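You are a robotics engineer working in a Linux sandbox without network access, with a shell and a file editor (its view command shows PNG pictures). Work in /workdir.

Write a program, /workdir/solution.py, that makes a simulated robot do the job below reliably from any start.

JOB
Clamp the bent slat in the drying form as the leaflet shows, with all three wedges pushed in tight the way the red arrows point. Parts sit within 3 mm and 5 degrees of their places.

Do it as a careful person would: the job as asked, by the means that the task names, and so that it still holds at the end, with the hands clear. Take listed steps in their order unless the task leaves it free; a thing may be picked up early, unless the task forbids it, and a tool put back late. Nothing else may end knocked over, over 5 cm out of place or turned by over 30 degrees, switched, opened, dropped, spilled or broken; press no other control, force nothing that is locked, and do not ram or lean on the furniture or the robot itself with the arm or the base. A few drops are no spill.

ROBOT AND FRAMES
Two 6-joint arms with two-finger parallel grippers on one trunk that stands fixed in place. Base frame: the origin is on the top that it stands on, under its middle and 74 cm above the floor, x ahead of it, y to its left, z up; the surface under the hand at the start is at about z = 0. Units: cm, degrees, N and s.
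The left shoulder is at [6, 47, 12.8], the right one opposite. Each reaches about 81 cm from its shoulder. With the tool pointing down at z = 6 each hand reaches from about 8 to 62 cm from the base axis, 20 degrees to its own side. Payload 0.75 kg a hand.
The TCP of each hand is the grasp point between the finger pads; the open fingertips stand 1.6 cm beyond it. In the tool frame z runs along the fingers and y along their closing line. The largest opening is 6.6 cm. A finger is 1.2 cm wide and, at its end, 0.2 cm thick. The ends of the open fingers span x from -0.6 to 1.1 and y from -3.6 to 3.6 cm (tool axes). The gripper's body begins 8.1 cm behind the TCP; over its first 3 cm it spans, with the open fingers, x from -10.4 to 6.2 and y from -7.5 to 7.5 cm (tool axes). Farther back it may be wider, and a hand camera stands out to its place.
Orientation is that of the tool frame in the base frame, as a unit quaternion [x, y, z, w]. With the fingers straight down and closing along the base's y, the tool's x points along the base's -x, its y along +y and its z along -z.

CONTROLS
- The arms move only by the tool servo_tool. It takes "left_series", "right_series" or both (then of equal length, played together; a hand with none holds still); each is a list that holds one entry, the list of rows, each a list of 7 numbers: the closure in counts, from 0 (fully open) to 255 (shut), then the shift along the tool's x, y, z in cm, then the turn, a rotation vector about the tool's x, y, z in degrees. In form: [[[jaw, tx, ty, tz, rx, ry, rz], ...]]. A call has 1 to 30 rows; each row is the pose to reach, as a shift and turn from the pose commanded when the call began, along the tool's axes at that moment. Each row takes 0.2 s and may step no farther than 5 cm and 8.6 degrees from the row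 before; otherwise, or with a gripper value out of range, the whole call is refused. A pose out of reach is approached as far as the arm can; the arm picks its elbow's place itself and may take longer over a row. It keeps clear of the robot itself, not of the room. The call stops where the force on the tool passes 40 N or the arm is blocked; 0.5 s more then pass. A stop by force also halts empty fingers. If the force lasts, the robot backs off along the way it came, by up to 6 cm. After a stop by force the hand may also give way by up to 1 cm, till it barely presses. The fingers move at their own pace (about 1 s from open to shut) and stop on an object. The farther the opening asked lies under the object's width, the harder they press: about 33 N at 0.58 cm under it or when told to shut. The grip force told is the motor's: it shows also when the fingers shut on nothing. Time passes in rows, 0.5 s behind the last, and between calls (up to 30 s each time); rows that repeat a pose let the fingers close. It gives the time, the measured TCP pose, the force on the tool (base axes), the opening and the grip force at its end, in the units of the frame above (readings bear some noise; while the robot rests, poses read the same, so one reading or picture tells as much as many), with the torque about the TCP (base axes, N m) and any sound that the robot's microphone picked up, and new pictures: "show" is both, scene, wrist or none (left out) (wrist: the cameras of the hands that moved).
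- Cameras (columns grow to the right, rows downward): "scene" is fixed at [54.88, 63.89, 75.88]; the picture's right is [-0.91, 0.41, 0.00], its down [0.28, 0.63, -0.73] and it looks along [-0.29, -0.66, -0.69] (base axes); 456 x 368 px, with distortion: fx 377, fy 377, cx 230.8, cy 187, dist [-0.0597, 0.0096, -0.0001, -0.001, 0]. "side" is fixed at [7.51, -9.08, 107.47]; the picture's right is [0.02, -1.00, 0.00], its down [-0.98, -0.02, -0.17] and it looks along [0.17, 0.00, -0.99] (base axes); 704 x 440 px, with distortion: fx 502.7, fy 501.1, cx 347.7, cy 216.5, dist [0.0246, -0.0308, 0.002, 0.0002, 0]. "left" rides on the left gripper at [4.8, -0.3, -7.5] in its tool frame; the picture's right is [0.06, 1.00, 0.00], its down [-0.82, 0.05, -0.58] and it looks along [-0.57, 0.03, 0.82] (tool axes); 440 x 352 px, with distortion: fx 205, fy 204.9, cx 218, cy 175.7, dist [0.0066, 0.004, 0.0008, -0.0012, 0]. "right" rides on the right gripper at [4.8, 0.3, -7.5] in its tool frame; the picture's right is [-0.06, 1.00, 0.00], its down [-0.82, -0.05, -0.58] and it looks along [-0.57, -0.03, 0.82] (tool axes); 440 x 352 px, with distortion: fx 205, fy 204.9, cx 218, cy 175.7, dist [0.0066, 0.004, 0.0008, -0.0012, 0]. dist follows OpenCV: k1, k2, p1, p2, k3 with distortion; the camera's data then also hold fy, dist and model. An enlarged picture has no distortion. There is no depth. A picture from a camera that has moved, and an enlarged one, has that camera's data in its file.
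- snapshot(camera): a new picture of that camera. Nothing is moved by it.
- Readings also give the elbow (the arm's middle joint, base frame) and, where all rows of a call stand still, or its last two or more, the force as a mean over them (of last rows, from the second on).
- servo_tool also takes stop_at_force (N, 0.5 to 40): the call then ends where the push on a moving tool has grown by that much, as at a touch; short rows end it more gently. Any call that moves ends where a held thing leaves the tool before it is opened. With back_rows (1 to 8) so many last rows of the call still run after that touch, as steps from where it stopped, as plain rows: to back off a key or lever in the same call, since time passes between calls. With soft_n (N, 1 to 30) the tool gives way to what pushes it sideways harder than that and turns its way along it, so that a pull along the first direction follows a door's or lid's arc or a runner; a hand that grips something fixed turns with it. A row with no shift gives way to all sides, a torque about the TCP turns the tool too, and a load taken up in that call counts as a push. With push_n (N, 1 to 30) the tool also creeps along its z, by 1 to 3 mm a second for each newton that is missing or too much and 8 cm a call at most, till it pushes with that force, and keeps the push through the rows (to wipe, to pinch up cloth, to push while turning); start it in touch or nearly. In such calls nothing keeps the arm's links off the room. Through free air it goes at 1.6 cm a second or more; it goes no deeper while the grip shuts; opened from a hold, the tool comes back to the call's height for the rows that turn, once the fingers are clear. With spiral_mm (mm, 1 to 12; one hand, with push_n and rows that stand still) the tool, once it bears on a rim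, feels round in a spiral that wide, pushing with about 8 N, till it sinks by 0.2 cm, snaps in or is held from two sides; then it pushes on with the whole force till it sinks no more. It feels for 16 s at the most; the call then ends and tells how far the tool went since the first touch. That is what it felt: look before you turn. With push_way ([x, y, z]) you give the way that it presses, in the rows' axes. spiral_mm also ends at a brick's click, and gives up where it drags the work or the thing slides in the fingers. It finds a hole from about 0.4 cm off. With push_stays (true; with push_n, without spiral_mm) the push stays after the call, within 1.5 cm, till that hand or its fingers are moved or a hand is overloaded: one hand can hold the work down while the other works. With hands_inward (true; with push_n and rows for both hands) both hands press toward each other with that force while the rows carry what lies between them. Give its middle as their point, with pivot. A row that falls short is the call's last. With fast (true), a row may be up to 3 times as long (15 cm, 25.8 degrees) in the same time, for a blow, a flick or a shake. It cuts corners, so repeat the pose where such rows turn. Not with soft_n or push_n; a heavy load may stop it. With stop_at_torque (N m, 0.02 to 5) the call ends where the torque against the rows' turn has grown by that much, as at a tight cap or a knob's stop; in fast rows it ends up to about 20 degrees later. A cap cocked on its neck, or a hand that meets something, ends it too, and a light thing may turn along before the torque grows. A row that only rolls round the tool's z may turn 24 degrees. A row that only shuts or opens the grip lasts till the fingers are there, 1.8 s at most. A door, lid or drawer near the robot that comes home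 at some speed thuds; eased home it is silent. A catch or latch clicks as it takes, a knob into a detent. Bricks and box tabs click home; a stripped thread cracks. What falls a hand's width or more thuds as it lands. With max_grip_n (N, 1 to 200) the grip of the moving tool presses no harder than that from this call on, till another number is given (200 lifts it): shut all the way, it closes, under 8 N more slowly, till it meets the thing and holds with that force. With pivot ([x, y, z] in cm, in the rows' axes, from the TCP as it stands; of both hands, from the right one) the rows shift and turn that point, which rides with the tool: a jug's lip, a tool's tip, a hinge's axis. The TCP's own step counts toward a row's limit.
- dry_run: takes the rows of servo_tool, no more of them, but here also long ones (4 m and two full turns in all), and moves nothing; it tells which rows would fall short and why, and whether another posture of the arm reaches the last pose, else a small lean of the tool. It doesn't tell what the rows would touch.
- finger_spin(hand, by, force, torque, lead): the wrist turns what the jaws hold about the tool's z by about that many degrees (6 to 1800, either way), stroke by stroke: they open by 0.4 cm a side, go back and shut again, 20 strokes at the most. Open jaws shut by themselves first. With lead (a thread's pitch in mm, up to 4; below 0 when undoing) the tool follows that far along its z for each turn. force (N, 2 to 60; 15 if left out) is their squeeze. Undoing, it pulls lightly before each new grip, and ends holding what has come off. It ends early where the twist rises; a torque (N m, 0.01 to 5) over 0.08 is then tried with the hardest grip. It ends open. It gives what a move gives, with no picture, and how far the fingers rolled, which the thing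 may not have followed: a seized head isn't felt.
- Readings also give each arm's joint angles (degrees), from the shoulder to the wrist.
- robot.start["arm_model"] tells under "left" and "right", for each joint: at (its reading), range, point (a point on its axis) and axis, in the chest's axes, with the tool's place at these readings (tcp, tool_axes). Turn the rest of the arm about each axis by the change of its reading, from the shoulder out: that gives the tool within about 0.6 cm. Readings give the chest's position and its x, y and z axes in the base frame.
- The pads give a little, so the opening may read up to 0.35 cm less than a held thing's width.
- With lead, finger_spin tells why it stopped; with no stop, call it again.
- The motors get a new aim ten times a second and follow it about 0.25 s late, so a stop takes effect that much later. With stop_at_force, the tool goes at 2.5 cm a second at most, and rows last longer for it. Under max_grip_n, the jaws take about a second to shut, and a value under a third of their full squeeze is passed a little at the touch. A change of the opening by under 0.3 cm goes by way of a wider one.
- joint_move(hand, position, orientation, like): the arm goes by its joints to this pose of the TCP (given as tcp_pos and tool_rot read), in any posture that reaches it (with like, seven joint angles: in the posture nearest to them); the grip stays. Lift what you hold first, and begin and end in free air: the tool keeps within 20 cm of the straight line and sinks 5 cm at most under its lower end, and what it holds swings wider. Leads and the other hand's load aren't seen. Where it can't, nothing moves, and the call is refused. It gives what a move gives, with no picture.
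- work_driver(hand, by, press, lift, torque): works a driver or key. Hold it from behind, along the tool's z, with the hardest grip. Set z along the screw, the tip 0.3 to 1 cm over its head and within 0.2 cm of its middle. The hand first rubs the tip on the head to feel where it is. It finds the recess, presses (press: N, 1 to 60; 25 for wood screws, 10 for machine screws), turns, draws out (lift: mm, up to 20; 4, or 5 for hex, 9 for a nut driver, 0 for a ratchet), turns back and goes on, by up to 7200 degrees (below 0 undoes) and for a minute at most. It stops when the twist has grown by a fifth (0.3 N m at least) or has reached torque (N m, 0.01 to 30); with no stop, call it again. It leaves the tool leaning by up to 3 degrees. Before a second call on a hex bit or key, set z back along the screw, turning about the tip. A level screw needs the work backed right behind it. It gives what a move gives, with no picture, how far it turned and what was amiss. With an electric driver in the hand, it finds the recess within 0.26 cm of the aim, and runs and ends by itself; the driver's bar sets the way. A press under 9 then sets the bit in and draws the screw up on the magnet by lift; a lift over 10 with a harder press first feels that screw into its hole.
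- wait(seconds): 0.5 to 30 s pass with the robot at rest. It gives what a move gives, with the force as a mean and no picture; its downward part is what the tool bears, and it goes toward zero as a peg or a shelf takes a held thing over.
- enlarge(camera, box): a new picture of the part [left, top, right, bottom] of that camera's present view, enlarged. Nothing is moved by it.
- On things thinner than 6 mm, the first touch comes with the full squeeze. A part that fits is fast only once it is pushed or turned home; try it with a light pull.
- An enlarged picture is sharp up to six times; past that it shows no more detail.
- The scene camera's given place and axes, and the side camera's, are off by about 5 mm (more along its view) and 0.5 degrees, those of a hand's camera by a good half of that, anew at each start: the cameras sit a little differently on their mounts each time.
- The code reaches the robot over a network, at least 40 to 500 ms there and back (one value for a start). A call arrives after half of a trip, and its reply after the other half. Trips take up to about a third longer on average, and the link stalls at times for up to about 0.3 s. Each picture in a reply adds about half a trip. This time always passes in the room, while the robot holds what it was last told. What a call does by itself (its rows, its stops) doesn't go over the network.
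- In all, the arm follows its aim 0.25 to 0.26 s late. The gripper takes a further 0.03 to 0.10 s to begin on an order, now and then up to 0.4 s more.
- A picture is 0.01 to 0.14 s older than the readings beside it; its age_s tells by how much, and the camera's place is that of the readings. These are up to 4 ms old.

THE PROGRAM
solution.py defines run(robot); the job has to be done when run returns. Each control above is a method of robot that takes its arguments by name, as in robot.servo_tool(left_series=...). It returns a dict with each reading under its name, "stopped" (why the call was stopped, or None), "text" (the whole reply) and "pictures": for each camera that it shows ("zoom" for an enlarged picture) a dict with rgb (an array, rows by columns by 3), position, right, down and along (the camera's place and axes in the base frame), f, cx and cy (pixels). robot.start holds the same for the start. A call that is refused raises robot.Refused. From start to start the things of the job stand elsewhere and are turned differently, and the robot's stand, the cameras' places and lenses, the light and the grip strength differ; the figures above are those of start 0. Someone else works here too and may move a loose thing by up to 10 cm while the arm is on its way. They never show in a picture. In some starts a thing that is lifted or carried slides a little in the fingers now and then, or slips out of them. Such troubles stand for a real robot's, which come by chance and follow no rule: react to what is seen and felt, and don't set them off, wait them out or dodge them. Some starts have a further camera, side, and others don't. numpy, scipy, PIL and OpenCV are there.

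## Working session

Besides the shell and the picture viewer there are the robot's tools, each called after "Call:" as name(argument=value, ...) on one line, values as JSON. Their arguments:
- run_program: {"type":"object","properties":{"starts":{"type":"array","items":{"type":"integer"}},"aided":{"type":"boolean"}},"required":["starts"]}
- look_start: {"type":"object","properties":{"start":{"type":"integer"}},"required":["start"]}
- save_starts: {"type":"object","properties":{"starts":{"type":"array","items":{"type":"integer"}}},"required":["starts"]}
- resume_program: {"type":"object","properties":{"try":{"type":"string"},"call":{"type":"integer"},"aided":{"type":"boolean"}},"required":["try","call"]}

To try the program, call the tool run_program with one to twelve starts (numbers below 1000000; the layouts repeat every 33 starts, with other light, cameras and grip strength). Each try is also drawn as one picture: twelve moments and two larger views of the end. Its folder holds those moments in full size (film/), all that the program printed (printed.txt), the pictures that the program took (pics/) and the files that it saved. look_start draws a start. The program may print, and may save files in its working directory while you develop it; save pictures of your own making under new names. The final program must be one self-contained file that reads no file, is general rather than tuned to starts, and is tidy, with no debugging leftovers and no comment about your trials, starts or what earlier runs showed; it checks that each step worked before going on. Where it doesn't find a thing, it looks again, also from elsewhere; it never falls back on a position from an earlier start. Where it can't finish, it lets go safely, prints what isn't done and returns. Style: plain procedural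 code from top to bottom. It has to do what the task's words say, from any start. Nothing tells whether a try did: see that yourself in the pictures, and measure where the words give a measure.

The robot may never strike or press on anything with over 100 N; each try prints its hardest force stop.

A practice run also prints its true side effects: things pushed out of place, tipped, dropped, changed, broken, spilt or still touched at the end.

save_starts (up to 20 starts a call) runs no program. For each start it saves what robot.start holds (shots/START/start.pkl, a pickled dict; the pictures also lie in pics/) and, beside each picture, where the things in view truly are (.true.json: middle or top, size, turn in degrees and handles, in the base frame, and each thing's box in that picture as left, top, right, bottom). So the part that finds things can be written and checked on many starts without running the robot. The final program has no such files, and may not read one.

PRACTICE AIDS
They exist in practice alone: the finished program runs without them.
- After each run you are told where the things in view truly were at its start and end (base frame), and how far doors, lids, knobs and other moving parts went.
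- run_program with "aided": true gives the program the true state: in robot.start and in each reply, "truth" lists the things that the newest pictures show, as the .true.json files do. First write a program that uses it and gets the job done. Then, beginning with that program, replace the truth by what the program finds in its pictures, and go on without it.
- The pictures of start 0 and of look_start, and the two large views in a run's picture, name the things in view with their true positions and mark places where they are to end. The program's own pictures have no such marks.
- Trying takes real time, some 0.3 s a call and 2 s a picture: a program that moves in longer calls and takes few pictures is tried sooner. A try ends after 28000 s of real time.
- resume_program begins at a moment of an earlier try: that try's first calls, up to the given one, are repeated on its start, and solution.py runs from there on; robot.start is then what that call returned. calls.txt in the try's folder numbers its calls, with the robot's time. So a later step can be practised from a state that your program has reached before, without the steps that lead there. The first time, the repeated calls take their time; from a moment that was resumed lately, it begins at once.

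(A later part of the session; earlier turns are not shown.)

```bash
    """The state with its wrist at least that high, drawn in towards the shoulder where the reach asks for it."""
    wrist = np.r_[state[:2], max(state[2], height)] - SHOULDER[hand]
    wrist[:2] *= min(1, np.sqrt(max(59.0 ** 2 - wrist[2] ** 2, 1)) / norm(wrist[:2]))
    return np.r_[wrist + SHOULDER[hand], state[3:]]


def way_through(states):
    states = np.array(states)
    steps = np.diff(states, axis=0)
    lengths = np.maximum((norm(steps[:, :3], axis=1) + 0.35 * norm(steps[:, 4:], axis=1)) / 4.2, norm(steps[:, 3:], axis=1) / 7.5)
    marks = np.r_[0, np.cumsum(lengths + 1e-6)]
    return [way_pose(np.array([np.interp(share * marks[-1], marks, column) for column in states.T]))
            for share in eased(marks[-1])]


def plan_way(hand, goal):
    """The lowest simple way to the goal that keeps clear of everything, or else the clearest."""
    start = tool_pose(hand)
    width = max(opening(hand), WORLD["arms"][hand]["jaw"])
    wanted = min(2.0, clearance(hand, start, width) - 0.2, clearance(hand, goal, width) - 0.2)
    slack = min(0, joint_margin(hand, start), joint_margin(hand, goal)) - 2
    first, last = way_state(hand, start), way_state(hand, goal)
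    best = (-np.inf, None)
    for height, radius in itertools.product((0, 31, 34, 37, 41, 46, 52), (None, 36)):
        states = [first, raised(hand, first, height), raised(hand, last, height), last]
        if radius:
            middle = (states[1] + states[2]) / 2
            middle[:2] = SHOULDER[hand][:2] + radius * unit(middle[:2] - SHOULDER[hand][:2])
            states[2:2] = [np.r_[middle[:3], states[1][3:]], np.r_[middle[:3], states[2][3:]]]
        way, gap = way_through(states), np.inf
        for k, tool in enumerate(way):
            near_end = min(norm(tool[:3, 3] - end[:3, 3]) for end in (start, goal))
            gap = min(gap, clearance(hand, tool, width) - min(2.0, wanted + 0.15 * near_end),
                      (joint_margin(hand, tool) - slack) / 3)
            if gap < best[0]:
                break
        if gap >= 0:
            return way
        best = max(best, (gap, way), key=lambda entry: entry[0])
    if best[0] < -2.0:
        raise Trouble(f"the {hand} arm finds no clear way")
    return best[1]


def travel(hand, goal):
    """Goes to a pose in free air; false where the arm didn't get there."""
    for _ in range(2):
        reply = drive(hand, plan_way(hand, goal))
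        if reply["stopped"]:
            return False
        miss = untwist(inv(goal) @ tool_pose(hand))
        if norm(miss[:3]) < 1.8 and norm(miss[3:]) < 4:
            return True
    return False


def park(hand):
    side = np.sign(SHOULDER[hand][1])
    travel(hand, pose(pointing_down(-20 * side), (30, 42 * side, 28)))
EOF
cat > src/30_views.py <<'EOF'


# ---------------------------------------------------------------- pictures
# A view holds a picture's features (log brightness, red over green, green over blue) and where it was taken.

def project(view, points):
    """Pixels of points given in the camera's frame."""
    return points[..., :2] / np.maximum(points[..., 2:], 0.3) * view["focal"] + view["centre"]


def sample(image, pixels, border=cv2.BORDER_CONSTANT):
    grid = pixels.astype(np.float32).reshape(-1, pixels.shape[-2], 2)
    parts = [cv2.remap(image, grid[k:k + 30000], None, cv2.INTER_LINEAR, borderMode=border) for k in range(0, len(grid), 30000)]
    return np.concatenate(parts).reshape(pixels.shape[:-1] + image.shape[2:])


def camera_pose(view, calibration=None):
    calibration = WORLD["calibration"] if calibration is None else calibration
    return correction(view["hand"], view["joints"], calibration) @ view["camera"] @ twist(calibration[MOUNT[view["hand"]]])


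def tool_in_camera(view, calibration):
    return inv(view["camera"] @ twist(calibration[MOUNT[view["hand"]]])) @ view["tool"]


def finger_mask(view):
    """Where the hand's own fingers hide the scene."""
    mask = np.zeros(view["features"].shape[:2], np.uint8)
    half, seen_from = view["opening"] / 2, tool_in_camera(view, WORLD["calibration"])
    tip = [[x, half + y, FINGERTIP[2]] for x in (-0.12, 0.86) for y in (0, 0.15)]
    knee = [[-1.9, half + 0.45, -3.4], [-2.8, half + 2.3, -3.4], [1.9, half + 0.45, -3.4], [1.9, half + 2.3, -3.4]]
    root = [[x, half + y, z] for x, z in ((-2.8, -7.5), (2.3, -3.2), (2.3, -5.6)) for y in (0.45, 2.6)]
    for side, corners in itertools.product((1, -1), (tip + knee, knee + root)):
        pixels = project(view, apply(seen_from, np.array(corners) * [1, side, 1]))
        cv2.fillConvexPoly(mask, cv2.convexHull(np.int32(pixels)), 255)
    size = 2 * int(view["focal"][0] * 0.012 + 2) + 1
    return cv2.dilate(mask, np.ones((size, size), np.uint8))


def make_view(hand, picture, reply):
    rgb, focal = picture["rgb"], np.array([picture["f"], picture.get("fy", picture["f"])])
    matrix = np.array([[focal[0], 0, picture["cx"]], [0, focal[1], picture["cy"]], [0, 0, 1]])
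    maps = cv2.initUndistortRectifyMap(matrix, np.array(picture.get("dist", np.zeros(5)), float), None, matrix,
                                       rgb.shape[1::-1], cv2.CV_32FC1)
    rgb = cv2.remap(rgb.astype(np.float32), *maps, cv2.INTER_LINEAR, borderMode=cv2.BORDER_REPLICATE)
    log = np.log(cv2.GaussianBlur(rgb, (0, 0), 0.7) + 6)
    axes = Rotation.from_matrix(np.c_[picture["right"], picture["down"], picture["along"]]).as_matrix()
    view = {"hand": hand, "focal": focal, "centre": matrix[:2, 2], "camera": pose(axes, picture["position"]),
            "tool": read_pose(hand, reply), "joints": inverse(hand, read_pose(hand, reply)),
            "opening": reply[hand + "_grip_width"],
            "features": np.dstack([log.mean(2), log[..., 0] - log[..., 1], log[..., 1] - log[..., 2]])}
    view["mask"] = finger_mask(view)
    return view


def look(hand):
    return make_view(hand, WORLD["robot"].snapshot(camera=hand)["pictures"][hand], WORLD["reply"])


def look_closely(view, points):
    """An enlarged view around points of the base frame, or None where they are out of the picture."""
    size = np.array(view["mask"].shape[::-1])
    pixels = np.clip(project(view, apply(inv(camera_pose(view)), points)), 0, size - 1)
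    half = size / 2 * np.clip((np.ptp(pixels, axis=0) / size).max() * 1.5, 0.2, 1)
    if np.ptp(pixels, axis=0).min() < 2 or half[0] > 0.42 * size[0]:
        return None
    middle = np.clip((pixels.min(0) + pixels.max(0)) / 2, half, size - half)
    box = [int(value) for value in np.r_[middle - half, middle + half]]
    return make_view(view["hand"], WORLD["robot"].enlarge(camera=view["hand"], box=box)["pictures"]["zoom"], WORLD["reply"])


# ---------------------------------------------------------------- fitting a shape's edges

def visible_edges(view, placed, edges, kind, others):
    """Those edges of a shape at a pose in the camera's frame that the view should show."""
    eye = inv(placed)[:3, 3]
    towards = unit(eye - edges[:, :3])
    first, second = (towards * edges[:, 6:9]).sum(1), (towards * edges[:, 9:]).sum(1)
    sharp = (edges[:, 6:9] * edges[:, 9:]).sum(1) < 0.5
    edges = edges[np.where(sharp, np.maximum(first, second) > 0.1, first * second < 0)]
    points = apply(placed, edges[:, :3])
    pixels = project(view, points)
    keep = (points[:, 2] > 2) & ((pixels > 4) & (pixels < np.array(view["mask"].shape[::-1]) - 5)).all(1)
    if kind and keep.any():
        keep &= sample(view["mask"], pixels) == 0
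        scene = [{"kind": other["kind"], "pose": inv(camera_pose(view)) @ other["pose"]} for other in others]
        for thing in [{"kind": kind, "pose": placed}] + scene:
            keep &= first_hit(thing, np.zeros(3), points) > 1 - 0.3 / norm(points, axis=1)
    return edges[keep]


def match_edges(view, placed, edges, reach):
    """Seeks across each edge, up to reach pixels, for the nearest strong step in the picture."""
    points = apply(placed, edges[:, :3])
    pixels = project(view, points)
    along = unit(project(view, apply(placed, edges[:, :3] + 0.05 * edges[:, 3:6])) - pixels)
    across = along[:, ::-1] * [1, -1]
    offsets = np.arange(-reach - 2.5, reach + 2.6, 0.5)
    line = pixels[:, None] + across[:, None] * offsets[:, None]
    profile = sum(sample(view["features"], line + along[:, None] * k, cv2.BORDER_REPLICATE) for k in (-1.5, 0, 1.5)) / 3
    step = norm(gaussian_filter1d(profile, 1.6, axis=1, order=1) * [2, 4, 4], axis=2)[:, 4:-4]
    offsets = offsets[4:-4]
    peak = (step[:, 1:-1] >= step[:, :-2]) & (step[:, 1:-1] > step[:, 2:])
    merit = peak * np.minimum(step[:, 1:-1], 0.12) * np.exp(-(offsets[1:-1] / reach) ** 2)
    rows, best = np.arange(len(edges)), merit.argmax(1)
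    before, at, after = step[rows, best], step[rows, best + 1], step[rows, best + 2]
    found = offsets[best + 1] + 0.25 * np.clip((before - after) / np.minimum(before - 2 * at + after, -1e-9), -1, 1)
    return {"points": edges[:, :3], "across": across, "at": (pixels * across).sum(1) + found,
            "trust": np.clip(at * peak[rows, best] / 0.06, 0, 1),
            "noise": np.hypot(0.45, 0.035 * view["focal"][0] / points[:, 2])}


def fit_edges(views, kind, edges, place, prior, covariance, reach, others=(), guess=None):
    """Fits numbers to the edges in the views; place(numbers, view) is the shape's pose in that camera's frame.

    The search narrows from reach (cm). Gives the numbers, their covariance, the share of the visible edges that
    were found where the fit puts them, and the number of those.
    """
    numbers, information = np.array(prior if guess is None else guess, float), inv(covariance)
    for narrowing in (1, 0.7, 0.45, 0.3, 0.15, 0, 0):
        matches = []
        for view in views:
            placed = place(numbers, view)
            shown = visible_edges(view, placed, edges, kind, others)
            if len(shown):
                scale = view["focal"][0] / np.median(apply(placed, shown[:, :3])[:, 2])
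                pixels = 2.0 + scale * max(0.08, reach * narrowing)
                matches.append((view, match_edges(view, placed, shown, round(pixels)), pixels))
        if not matches:
            return np.array(prior, float), covariance, 0.0, 0

        def misses(trial):
            return np.concatenate([(project(view, apply(place(trial, view), match["points"])) * match["across"]).sum(1)
                                   - match["at"] for view, match, _ in matches])

        trust, noise = (np.concatenate([match[key] for _, match, _ in matches]) for key in ("trust", "noise"))
        soft = np.concatenate([np.full(len(match["at"]), 0.25 * pixels) for _, match, pixels in matches])
        miss = misses(numbers)
        slope = np.array([misses(numbers + nudge) - miss for nudge in 1e-3 * np.eye(len(numbers))]).T * 1e3
        change = np.zeros(len(numbers))
        for _ in range(6):
            weight = trust / (1 + ((miss + slope @ change) / soft) ** 2) / noise ** 2 / 4
            total = slope.T @ (slope * weight[:, None]) + information
            change = -np.linalg.solve(total, slope.T @ (weight * miss) + information @ (numbers - prior))
        numbers = numbers + change
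    good = (abs(miss + slope @ change) < 1.8 * noise) & (trust > 0.3)
    return numbers, inv(total), good.mean(), int(good.sum())


# ---------------------------------------------------------------- calibration on the fingers and the form

def recalibrate(view, kind, edges, place, slack, reach, others=(), guess=None):
    """Fits the calibration, and six numbers for what it doesn't explain in this one view."""
    count = len(WORLD["calibration"])
    covariance = np.diag(np.r_[np.zeros(count), slack] ** 2)
    covariance[:count, :count] = WORLD["covariance"]
    numbers, covariance, share, found = fit_edges(
        [view], kind, edges, lambda trial, _: twist(trial[count:]) @ place(trial[:count]),
        np.r_[WORLD["calibration"], np.zeros(6)], covariance, reach, others, None if guess is None else np.r_[guess, np.zeros(6)])
    return numbers[:count], covariance[:count, :count], share, found


def calibrate_on_fingers(view):
    """The fingertips show how the camera truly sits on its hand."""
    edges = []
    for side in (1, -1):
        near, far = (np.array([x, side * (view["opening"] / 2 - 0.01), 1.526]) for x in (0.86, -0.115))
        for start, way in ((near, far - near), (far, 3 * np.array([-0.357, side * 0.098, -1])),
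                           (near + [0, side * 0.15, 0], 2.5 * np.array([0.204, side * 0.425, -1]))):
            edges += [[*(start + way * share), *unit(way), 0, 0, -1, 0, 0, 1] for share in np.linspace(0.1, 0.9, 11)]
    numbers, covariance, share, _ = recalibrate(view, None, np.array(edges), lambda trial: tool_in_camera(view, trial),
                                                [0.05, 0.05, 0.06, 0.01, 0.01, 0.01], 0.5)
    if share > 0.7:
        WORLD["calibration"], WORLD["covariance"] = numbers, covariance
        view["mask"] = finger_mask(view)
    return share > 0.7


def form_guesses(view, around, spread, turn):
    """Poses of the form that put red specks at its arrows and dark ones at its holes, the likeliest first."""
    size = np.ones((int(view["focal"][0] / 10) | 1,) * 2, np.uint8)
    red = cv2.morphologyEx(view["features"][..., 1] - view["features"][..., 2], cv2.MORPH_TOPHAT, size) / 0.5
    dark = cv2.morphologyEx(view["features"][..., 0], cv2.MORPH_BLACKHAT, size) / 0.7
    red, dark = (cv2.GaussianBlur(cv2.dilate(np.minimum(speck, 1) * (view["mask"] == 0), np.ones((5, 5))), (0, 0), 2)
                 for speck in (red, dark))
    arrows = [apply(station_frame(angle, 36.66, BOARD_TOP), [-3.1, 0, 0]) for angle in STATIONS]
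    marks = np.r_[arrows, np.c_[HOLES, np.full(3, BOARD_TOP)]]
    steps = np.arange(-spread, spread + 0.1, 0.4)
    shifts = np.array([[x, y, 0] for x in steps for y in steps]) + around[:3]
    rated, to_camera = [], inv(camera_pose(view))
    for yaw in around[3] + np.arange(-turn, turn + 0.1, 2.0):
        pixels = project(view, apply(to_camera, shifts[:, None] + marks @ rot_z(yaw).T))
        merit = sample(red, pixels[:, :3]).sum(1) + 0.6 * sample(dark, pixels[:, 3:]).sum(1)
        rated += [(merit[k], np.r_[shifts[k], yaw]) for k in np.argsort(-merit)[:40]]
    guesses = []
    for _, guess in sorted(rated, key=lambda entry: -entry[0]):
        if len(guesses) < 4 and all(norm((guess - other) * [1, 1, 1, 0.2]) > 2 for other in guesses):
            guesses.append(guess)
    return guesses


def calibrate_on_form(view, search=False):
    """Lets the form in a view improve the calibration; tells whether it was recognised."""
    guesses = [None]
    if search:
        around, spread, turn = (WORLD["calibration"][:4], 6, 10) if WORLD["form_found"] else ([30, -5, 0, 0], 24, 50)
        guesses = [np.r_[guess, WORLD["calibration"][4:]] for guess in form_guesses(view, np.array(around), spread, turn)]
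    others = WORLD["things"]
    fits = [recalibrate(view, "form", SHAPES["form"]["edges"], lambda trial: inv(camera_pose(view, trial)) @ form_pose(trial),
                        [0.04, 0.04, 0.04, 0.1, 0.1, 0.1], 1.5 if search else 0.35, others, guess) for guess in guesses]
    numbers, covariance, share, found = max(fits, key=lambda fit: fit[2] * fit[3] ** 0.5)
    recognised = share > 0.66 and found > (110 if search else 40)
    if recognised:
        WORLD.update(calibration=numbers, covariance=covariance, form_found=True)
    return recognised


def look_from(hand, tool):
    """A view from a pose, or None where the arm can't go there."""
    if joint_margin(hand, tool) < 0 or clearance(hand, tool, FULL_OPENING) < 2:
        return None
    travel(hand, tool)
    return look(hand)


def calibrate(hand):
    """Finds the form with this hand's camera and looks at it from several sides; gives the views."""
    side = np.sign(SHOULDER[hand][1])
    views, fingers_seen, good = [], False, 0
    for x, y in ((24, 10), (18, 12), (30, 16), (24, 2), (14, 18)):
        view = look_from(hand, pose(pointing_down(0), (x, side * y - 4, 28)))
        if view:
            views.append(view)
            fingers_seen = fingers_seen or calibrate_on_fingers(view)
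            if calibrate_on_form(view, search=True):
                break
    else:
        raise Trouble(f"the {hand} camera doesn't find the form")
    for x, y, z, yaw, tilt in ((-5, 6, 20, 75, 0), (-6, 3, 17, -35, 0), (-12, 8, 18, 20, -15), (-6, 14, 23, 90, -20),
                               (-7, 10, 22, 0, -5), (-8, 13, 19, 45, -25)):
        view = good < 3 and look_from(hand, form_pose() @ pose(pointing_down(-side * yaw, tilt), (x, side * y, z)))
        if view:
            views.append(view)
            fingers_seen = fingers_seen or calibrate_on_fingers(view)
            good += calibrate_on_form(view) or calibrate_on_form(view, search=True)
    if good < 2:
        raise Trouble(f"the {hand} arm can't be calibrated on the form")
    return views
EOF
cat > src/90_run.py <<'EOF'


# ---------------------------------------------------------------- the job

def begin(robot):
    WORLD.clear()
    WORLD.update(robot=robot, reply=robot.start, things=[], held={}, form_found=False, wall=np.inf,
                 calibration=np.r_[30.0, -5.0, np.zeros(26)], covariance=np.diag(CALIBRATION_SPREAD ** 2),
                 arms={hand: {"command": read_pose(hand, robot.start), "bias": np.zeros(6), "jaw": FULL_OPENING}
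                       for hand in SHOULDER})
EOF
cat > dev/build.sh <<'EOF'
#!/bin/bash
cd /workdir; cat src/*.py > solution.py
if [ -n "$1" ]; then cat dev/hook.py dev/$1 >> solution.py; fi
cat src/*.py > dev/sol.py; python3 -m py_compile solution.py
EOF
chmod +x dev/build.sh
cat > dev/hook.py <<'EOF'


# ======== development hooks
import pickle, sys, time, traceback, functools
np.set_printoptions(precision=2, suppress=True, linewidth=200)
OUT = open('out.txt', 'w')
def say(*a): print('%6.1f' % WORLD.get('reply', {}).get('time_s', 0), *a, file=OUT, flush=True)
def slim(v):
    v = {k: x for k, x in v.items() if k in ('hand','focal','centre','camera','tool','joints','opening','mask','features','rgb','id')}
    return v
def dump(name, **kw):
    W = {k: v for k, v in WORLD.items() if k not in ('robot', 'reply', 'views')}
    W['reply'] = {k: v for k, v in WORLD['reply'].items() if k != 'pictures'}
    pickle.dump(dict(W=W, **kw), open(name + '.pkl', 'wb'))
VIEWS = []
TRUTH = {}
_make_view = make_view
def make_view(hand, picture, reply):
    v = _make_view(hand, picture, reply); v['id'] = len(VIEWS)
    VIEWS.append((hand, picture, {k: x for k, x in reply.items() if k != 'pictures'}))
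    return v
_recal = recalibrate
def recalibrate(view, kind, *a, **k):
    r = _recal(view, kind, *a, **k); say('   recal', view['hand'], 'view', view['id'], kind, 'share %.2f n %d' % r[2:], r[0][:4], r[0][OFFSETS[view['hand']]]); return r
_send = send
def send(hand, goals, **o):
    r = _send(hand, goals, **o)
    if r['stopped'] or o: say('   send', hand, o, tool_pose(hand)[:3, 3], 'F', r[hand + '_contact_force'], (r['stopped'] or '')[:110])
    return r
_travel = travel
def travel(hand, goal):
    t = time.process_time(); r = _travel(hand, goal); say('  travel', hand, goal[:3, 3], r, 'miss', tool_pose(hand)[:3, 3] - goal[:3, 3], 'cpu %.1f' % (time.process_time() - t)); return r
_settle = settle
def settle(hand, goal, *a, **k):
    t = WORLD['reply']['time_s']; m0 = tool_pose(hand)[:3, 3] - goal[:3, 3]; r = _settle(hand, goal, *a, **k)
    say('  settle', hand, goal[:3, 3], m0, '->', tool_pose(hand)[:3, 3] - goal[:3, 3], '%.2f in %.1f s' % (r, WORLD['reply']['time_s'] - t)); return r
def guarded(robot, fn):
    try: fn(robot)
    except Exception: traceback.print_exc(file=OUT); print(traceback.format_exc()[-600:])
    finally:
        dump('end', views=VIEWS, truth=robot.start.get('truth')); OUT.flush()
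EOF
cat > dev/t_survey.py <<'EOF'
SURVEY = {"right": [(16, -20, 29, 70, 15), (18, -24, 29, 130, 5), (22, -36, 30, 30, 20), (22, -52, 30, -20, 10), (38, -46, 30, 0, 0), (40, -32, 30, 0, 0), (38, -17, 29, 10, 0)],
          "left": [(36, 12, 29, -20, 0), (38, 30, 30, 0, 0), (22, 36, 30, -10, 10), (20, 18, 29, -50, 15)]}
def job(robot):
    begin(robot)
    park('left')
    for hand in ('right', 'left'):
        calibrate(hand)
        for x, y, z, yaw, tilt in SURVEY[hand]:
            v = look_from(hand, pose(pointing_down(yaw, tilt), (x, y, z)))
            if v: calibrate_on_form(v)
            else: say('cannot', x, y)
        if hand == 'right':
            F = form_pose()
            for hx, hy in HOLES[1:]:
                P = F @ pose(pointing_down(60, -10), (hx, hy, 16)); travel(hand, P)
                for dz in (-3, -4.5, -6):
                    Q = shift(0, 0, dz) @ P; move(hand, Q); settle(hand, Q)
                move(hand, P)
        park(hand)
    say(WORLD['calibration']); say(np.sqrt(np.diag(WORLD['covariance'])))
def run(robot): guarded(robot, job)
EOF
dev/build.sh t_survey.py; cd dev; python3 -c "
import sol,numpy as np
for k,s in sol.SHAPES.items(): print(k,{a:len(b) for a,b in s.items()})
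q=np.array([20,10,80,15,70,-30.]); print(sol.inverse('right',sol.forward('right',q)))
print(sol.distance_to({'kind':'wedge','pose':np.eye(4)},np.array([[0,0,0.],[0,3,0],[0,0,3]])), sol.station_frame(18,36.3)@[0,0,0,1], sol.SHAPES['dog']['skin'][[0,25,-1]], sol.SHAPES['wedge']['skin'][[0,-1,-15]])
"
```

```text
form {'solids': 4, 'edges': 839}
leaflet {'solids': 1, 'skin': 60}
slat {'solids': 1, 'skin': 188, 'edges': 264}
block {'solids': 1, 'skin': 152, 'edges': 256}
dog {'edges': 768, 'skin': 120, 'solids': 3}
wedge {'solids': 1, 'skin': 132, 'edges': 164}
stand {'solids': 1, 'skin': 142, 'edges': 184}
[ 20.  10.  80.  15.  70. -30.]
[-0.48845001  2.44225004  0.9       ] [-3.92335154 11.2173169   0.          1.        ] [[ 2.48739837e-01  8.08204722e-02 -3.80000000e+00  0.00000000e+00
   0.00000000e+00 -1.00000000e+00  8.89025194e-02]
 [ 5.55111512e-17  6.94271257e-01 -2.00000000e+00  0.00000000e+00
   1.00000000e+00 -0.00000000e+00  4.51164812e-01]
 [ 3.61803399e-01 -1.17557050e-01  3.80000000e+00  0.00000000e+00
   0.00000000e+00  1.00000000e+00  1.88091281e-01]] [[-3.2         0.8        -1.68       -1.          0.          0.
   0.672     ]
 [ 2.74285714 -1.01666667 -2.1         0.         -0.         -1.
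   0.51809524]
 [-0.91428571  0.38333333 -2.1         0.         -0.         -1.
   0.51809524]]
```

Call:
run_program(starts=[0], aided=true)

```text
start 0: the program ran to its end; ended at 114 s after 59 calls; force stops 0; side effects: none; picture: runs/007_start0/film.png
truly, at the start (base frame, cm): bent slat middle [18.2, 4.5, 2.6], turned 92.0 degrees; curved clamping block middle [41.2, 29.2, 1.5], turned 21.0 degrees; bench dog middle [45.4, -16.2, 3.8], turned 171.0 degrees; wedge middle [18.1, -33.1, 2.1], turned -138.0 degrees; bench dog middle [28.2, -32.7, 3.8], turned 45.0 degrees; wedge middle [42.7, -34.1, 2.1], turned 153.0 degrees; bench dog middle [47.3, -11.7, 3.8], turned 113.0 degrees; wedge middle [47.4, 3.3, 2.1], turned -85.0 degrees; dog stand middle [35.0, -25.0, 1.3], turned -90.0 degrees; leaflet middle [61.4, -4.6, 13.3], turned -88.0 degrees
truly, at the end (base frame, cm): bent slat middle [18.2, 4.5, 2.6], turned 92.0 degrees; curved clamping block middle [41.2, 29.2, 1.5], turned 21.0 degrees; bench dog middle [45.4, -16.2, 3.8], turned 171.0 degrees; wedge middle [18.1, -33.1, 2.1], turned -138.0 degrees; bench dog middle [28.2, -32.7, 3.8], turned 45.0 degrees; wedge middle [42.7, -34.1, 2.1], turned 153.0 degrees; bench dog middle [47.3, -11.7, 3.8], turned 113.0 degrees; wedge middle [47.4, 3.3, 2.1], turned -85.0 degrees; dog stand middle [35.0, -25.0, 1.3], turned -90.0 degrees; wide splat middle [31.2, 64.7, 1.0], turned -1.0 degrees; narrow slat middle [22.5, 64.7, 1.0], turned 2.0 degrees; narrow slat middle [39.7, 64.7, 1.0], turned -3.0 degrees; round peg middle [47.0, 64.0, 2.3], turned -90.0 degrees; peg stand middle [47.0, 66.5, 0.9], turned -90.0 degrees; round peg middle [47.0, 69.0, 2.3], turned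 -90.0 degrees
```

```bash
cd /workdir && cat runs/007_start0/out.txt && ls runs/007_start0 && wc -l src/*.py dev/*.py
```

```text
   3.7   travel left [30. 42. 28.] True miss [-0.21  0.09 -0.15] cpu 0.0
   6.4   travel right [ 24. -14.  28.] True miss [-0.02  0.06 -0.33] cpu 0.1
   6.4    recal right view 0 None share 0.83 n 55 [30. -5.  0.  0.] [0. 0. 0. 0. 0. 0.]
   6.4    recal right view 0 form share 0.93 n 338 [34.62 -2.1   0.02 -0.93] [ 0.01  0.23  0.19 -1.48  1.39  0.01]
   6.4    recal right view 0 form share 0.39 n 168 [ 35.76 -13.2   -0.    17.85] [-0.    0.12  0.13 -2.23  3.47  0.13]
   6.4    recal right view 0 form share 0.32 n 94 [ 41.6    4.68  -0.07 -18.85] [ 0.03 -0.42 -0.31 -8.61  2.34 -0.22]
   6.4    recal right view 0 form share 0.30 n 121 [35.35 -8.99  0.05 11.62] [ 0.    0.32  0.23  1.08 -1.75  0.05]
  13.0   travel right [29.53 -8.01 20.02] True miss [ 0.03  0.05 -0.23] cpu 0.1
  13.0    recal right view 1 form share 0.91 n 325 [34.57 -2.11  0.01 -0.93] [ 0.01  0.27  0.17 -1.47  1.53  0.04]
  19.0   travel right [28.53 -5.01 17.01] True miss [ 0.12  0.05 -0.64] cpu 0.1
  19.0    recal right view 2 form share 0.95 n 259 [34.55 -2.11  0.   -0.85] [ 0.01  0.32  0.12 -1.45  1.61 -0.06]
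  22.9   travel right [22.43 -9.93 18.  ] True miss [-0.01 -0.04 -0.09] cpu 0.1
  22.9    recal right view 3 form share 0.96 n 327 [34.63 -2.04  0.   -0.66] [ 0.01  0.48 -0.15 -1.54  1.68 -0.24]
  27.0   travel right [ 16. -20.  29.] True miss [-0.07  0.05  0.02] cpu 0.1
  27.0    recal right view 4 form share 0.89 n 332 [34.6  -2.03 -0.   -0.52] [ 0.01  0.48 -0.12 -1.51  1.67 -0.39]
  31.2   travel right [ 18. -24.  29.] True miss [ 0.   -0.14  0.17] cpu 0.1
  31.2    recal right view 5 form share 0.80 n 228 [34.58 -2.01 -0.01 -0.53] [ 0.01  0.51 -0.15 -1.47  1.67 -0.38]
  36.7   travel right [ 22. -36.  30.] True miss [-0.07 -0.07  0.05] cpu 0.1
  36.7    recal right view 6 form share 0.90 n 234 [34.6  -2.05  0.02 -0.48] [ 0.01  0.41 -0.08 -1.52  1.67 -0.42]
  40.3   travel right [ 22. -52.  30.] True miss [-0.09 -0.06 -0.15] cpu 0.1
  40.3    recal right view 7 form share 0.81 n 34 [34.72 -2.03  0.06 -0.45] [-0.03  0.35 -0.04 -1.65  1.53 -0.52]
  43.3   travel right [ 38. -46.  30.] True miss [-0.08  0.17  0.17] cpu 0.0
  43.3    recal right view 8 form share 0.66 n 75 [34.68 -2.01  0.03 -0.39] [-0.02  0.44 -0.12 -1.62  1.59 -0.55]
  45.9   travel right [ 40. -32.  30.] True miss [0.1  0.23 0.21] cpu 0.0
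  45.9    recal right view 9 form share 0.90 n 157 [34.68 -2.01  0.03 -0.4 ] [-0.02  0.43 -0.1  -1.62  1.58 -0.55]
  48.8   travel right [ 38. -17.  29.] True miss [-0.07  0.23 -0.02] cpu 0.0
  48.8    recal right view 10 form share 0.89 n 262 [34.69 -2.01  0.03 -0.4 ] [-0.03  0.46 -0.12 -1.63  1.58 -0.55]
  52.6   travel right [29.04 -1.72 16.03] True miss [ 0.03 -0.01  0.04] cpu 0.1
  54.1   settle right [29.04 -1.72 13.03] [ 0.01  0.04 -0.01] -> [ 0.01  0.04 -0.01] 0.04 in 0.0 s
  56.5   settle right [29.04 -1.72 11.53] [-0.12  0.03 -0.02] -> [ 0.04 -0.02 -0.13] 0.09 in 1.0 s
  58.6   settle right [29.04 -1.72 10.03] [ 0.06 -0.    0.18] -> [ 0.06 -0.03  0.06] 0.06 in 0.9 s
  62.5   travel right [ 30.64 -12.91  16.03] True miss [-0.01  0.17  0.49] cpu 0.0
  70.2   settle right [ 30.64 -12.91  13.03] [-0.   -0.01  0.36] -> [-0.02 -0.03  0.09] 0.06 in 6.2 s
  71.6   settle right [ 30.64 -12.91  11.53] [-0.02  0.03  0.1 ] -> [-0.02  0.03  0.1 ] 0.06 in 0.0 s
  73.1   settle right [ 30.64 -12.91  10.03] [ 0.09 -0.01  0.04] -> [ 0.09 -0.01  0.04] 0.09 in 0.0 s
  78.3   travel right [ 30. -42.  28.] True miss [-0.27  0.11  0.34] cpu 0.1
  81.9   travel left [24.  6. 28.] True miss [-0.33  0.14  0.03] cpu 0.1
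  81.9    recal left view 11 None share 0.98 n 65 [34.69 -2.01  0.03 -0.4 ] [0. 0. 0. 0. 0. 0.]
  81.9    recal left view 11 form share 0.93 n 392 [34.37 -1.78  0.02  0.02] [-1.87  0.35 -0.05  1.5  -2.36 -0.84]
  81.9    recal left view 11 form share 0.79 n 331 [34.35 -1.77  0.03  0.04] [-1.49  0.27 -0.03  1.16 -2.33 -0.37]
  81.9    recal left view 11 form share 0.91 n 384 [34.34 -1.76  0.02  0.06] [-1.92  0.33 -0.06  1.5  -2.33 -0.9 ]
  81.9    recal left view 11 form share 0.39 n 163 [33.94 -1.52  0.03  0.56] [ 0.3   0.09 -0.07 -1.6  -1.83 -1.57]
  87.3   travel left [29.37  4.22 20.02] True miss [-0.06 -0.09 -0.06] cpu 0.1
  87.3    recal left view 12 form share 0.91 n 327 [34.36 -1.77  0.01  0.03] [-2.02  0.41 -0.05  1.78 -2.24 -0.99]
  93.2   travel left [28.36  1.23 17.01] True miss [ 0.12 -0.13  0.16] cpu 0.1
  93.2    recal left view 13 form share 0.94 n 257 [34.46 -1.82 -0.03 -0.08] [-1.96  0.46 -0.03  1.75 -2.29 -0.82]
  97.2   travel left [22.47  6.19 17.97] True miss [-0.09  0.08 -0.21] cpu 0.1
  97.2    recal left view 14 form share 0.96 n 320 [34.64 -1.93 -0.1  -0.31] [-1.89  0.64 -0.11  1.88 -2.5  -0.47]
 100.8   travel left [36. 12. 29.] True miss [0.01 0.08 0.15] cpu 0.1
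 100.8    recal left view 15 form share 0.94 n 291 [34.72 -1.96 -0.09 -0.4 ] [-1.78  0.75 -0.32  1.85 -2.4  -0.27]
 103.8   travel left [38. 30. 30.] True miss [ 0.19  0.33 -0.08] cpu 0.1
 103.8    recal left view 16 form share 0.82 n 148 [34.8  -1.93 -0.08 -0.54] [-1.67  0.68 -0.27  1.85 -2.42  0.02]
 106.6   travel left [22. 36. 30.] True miss [-0.12  0.21  0.25] cpu 0.0
 106.6    recal left view 17 form share 0.98 n 41 [34.86 -1.94 -0.1  -0.61] [-1.55  0.75 -0.33  1.76 -2.42  0.22]
 109.8   travel left [20. 18. 29.] True miss [-0.36 -0.06  0.16] cpu 0.1
 109.8    recal left view 18 form share 0.87 n 454 [34.88 -1.93 -0.11 -0.64] [-1.53  0.76 -0.24  1.77 -2.51  0.22]
 113.9   travel left [30. 42. 28.] True miss [-0.14  0.09 -0.05] cpu 0.1
 113.9 [34.88 -1.93 -0.11 -0.64 -1.53  0.76 -0.24  1.77 -2.51  0.22  0.2   0.22  0.43  0.1   0.04 -0.01 -0.19  0.75 -0.35 -1.57  1.53 -0.51 -0.21  0.13 -0.18 -0.06 -0.03 -0.26]
 113.9 [0.07 0.06 0.09 0.08 0.09 0.16 0.25 0.09 0.2  0.22 0.05 0.04 0.05 0.09 0.15 0.15 0.1  0.15 0.24 0.08 0.19 0.21 0.04 0.04 0.06 0.07 0.13 0.15]
calls.txt
end.pkl
film
film.png
out.txt
pics
printed.txt
solution.py
   265 src/10_geometry.py
   307 src/20_arm.py
   248 src/30_views.py
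    10 src/90_run.py
    51 dev/base0.py
    34 dev/cal1.py
    37 dev/cal2.py
    34 dev/cal3.py
    42 dev/fing.py
    35 dev/fr.py
    19 dev/hand.py
    41 dev/hook.py
     8 dev/lay.py
    10 dev/m.py
    25 dev/mont.py
   830 dev/sol.py
    21 dev/t_survey.py
    27 dev/tri.py
   110 dev/vis0.py
  2154 total
```

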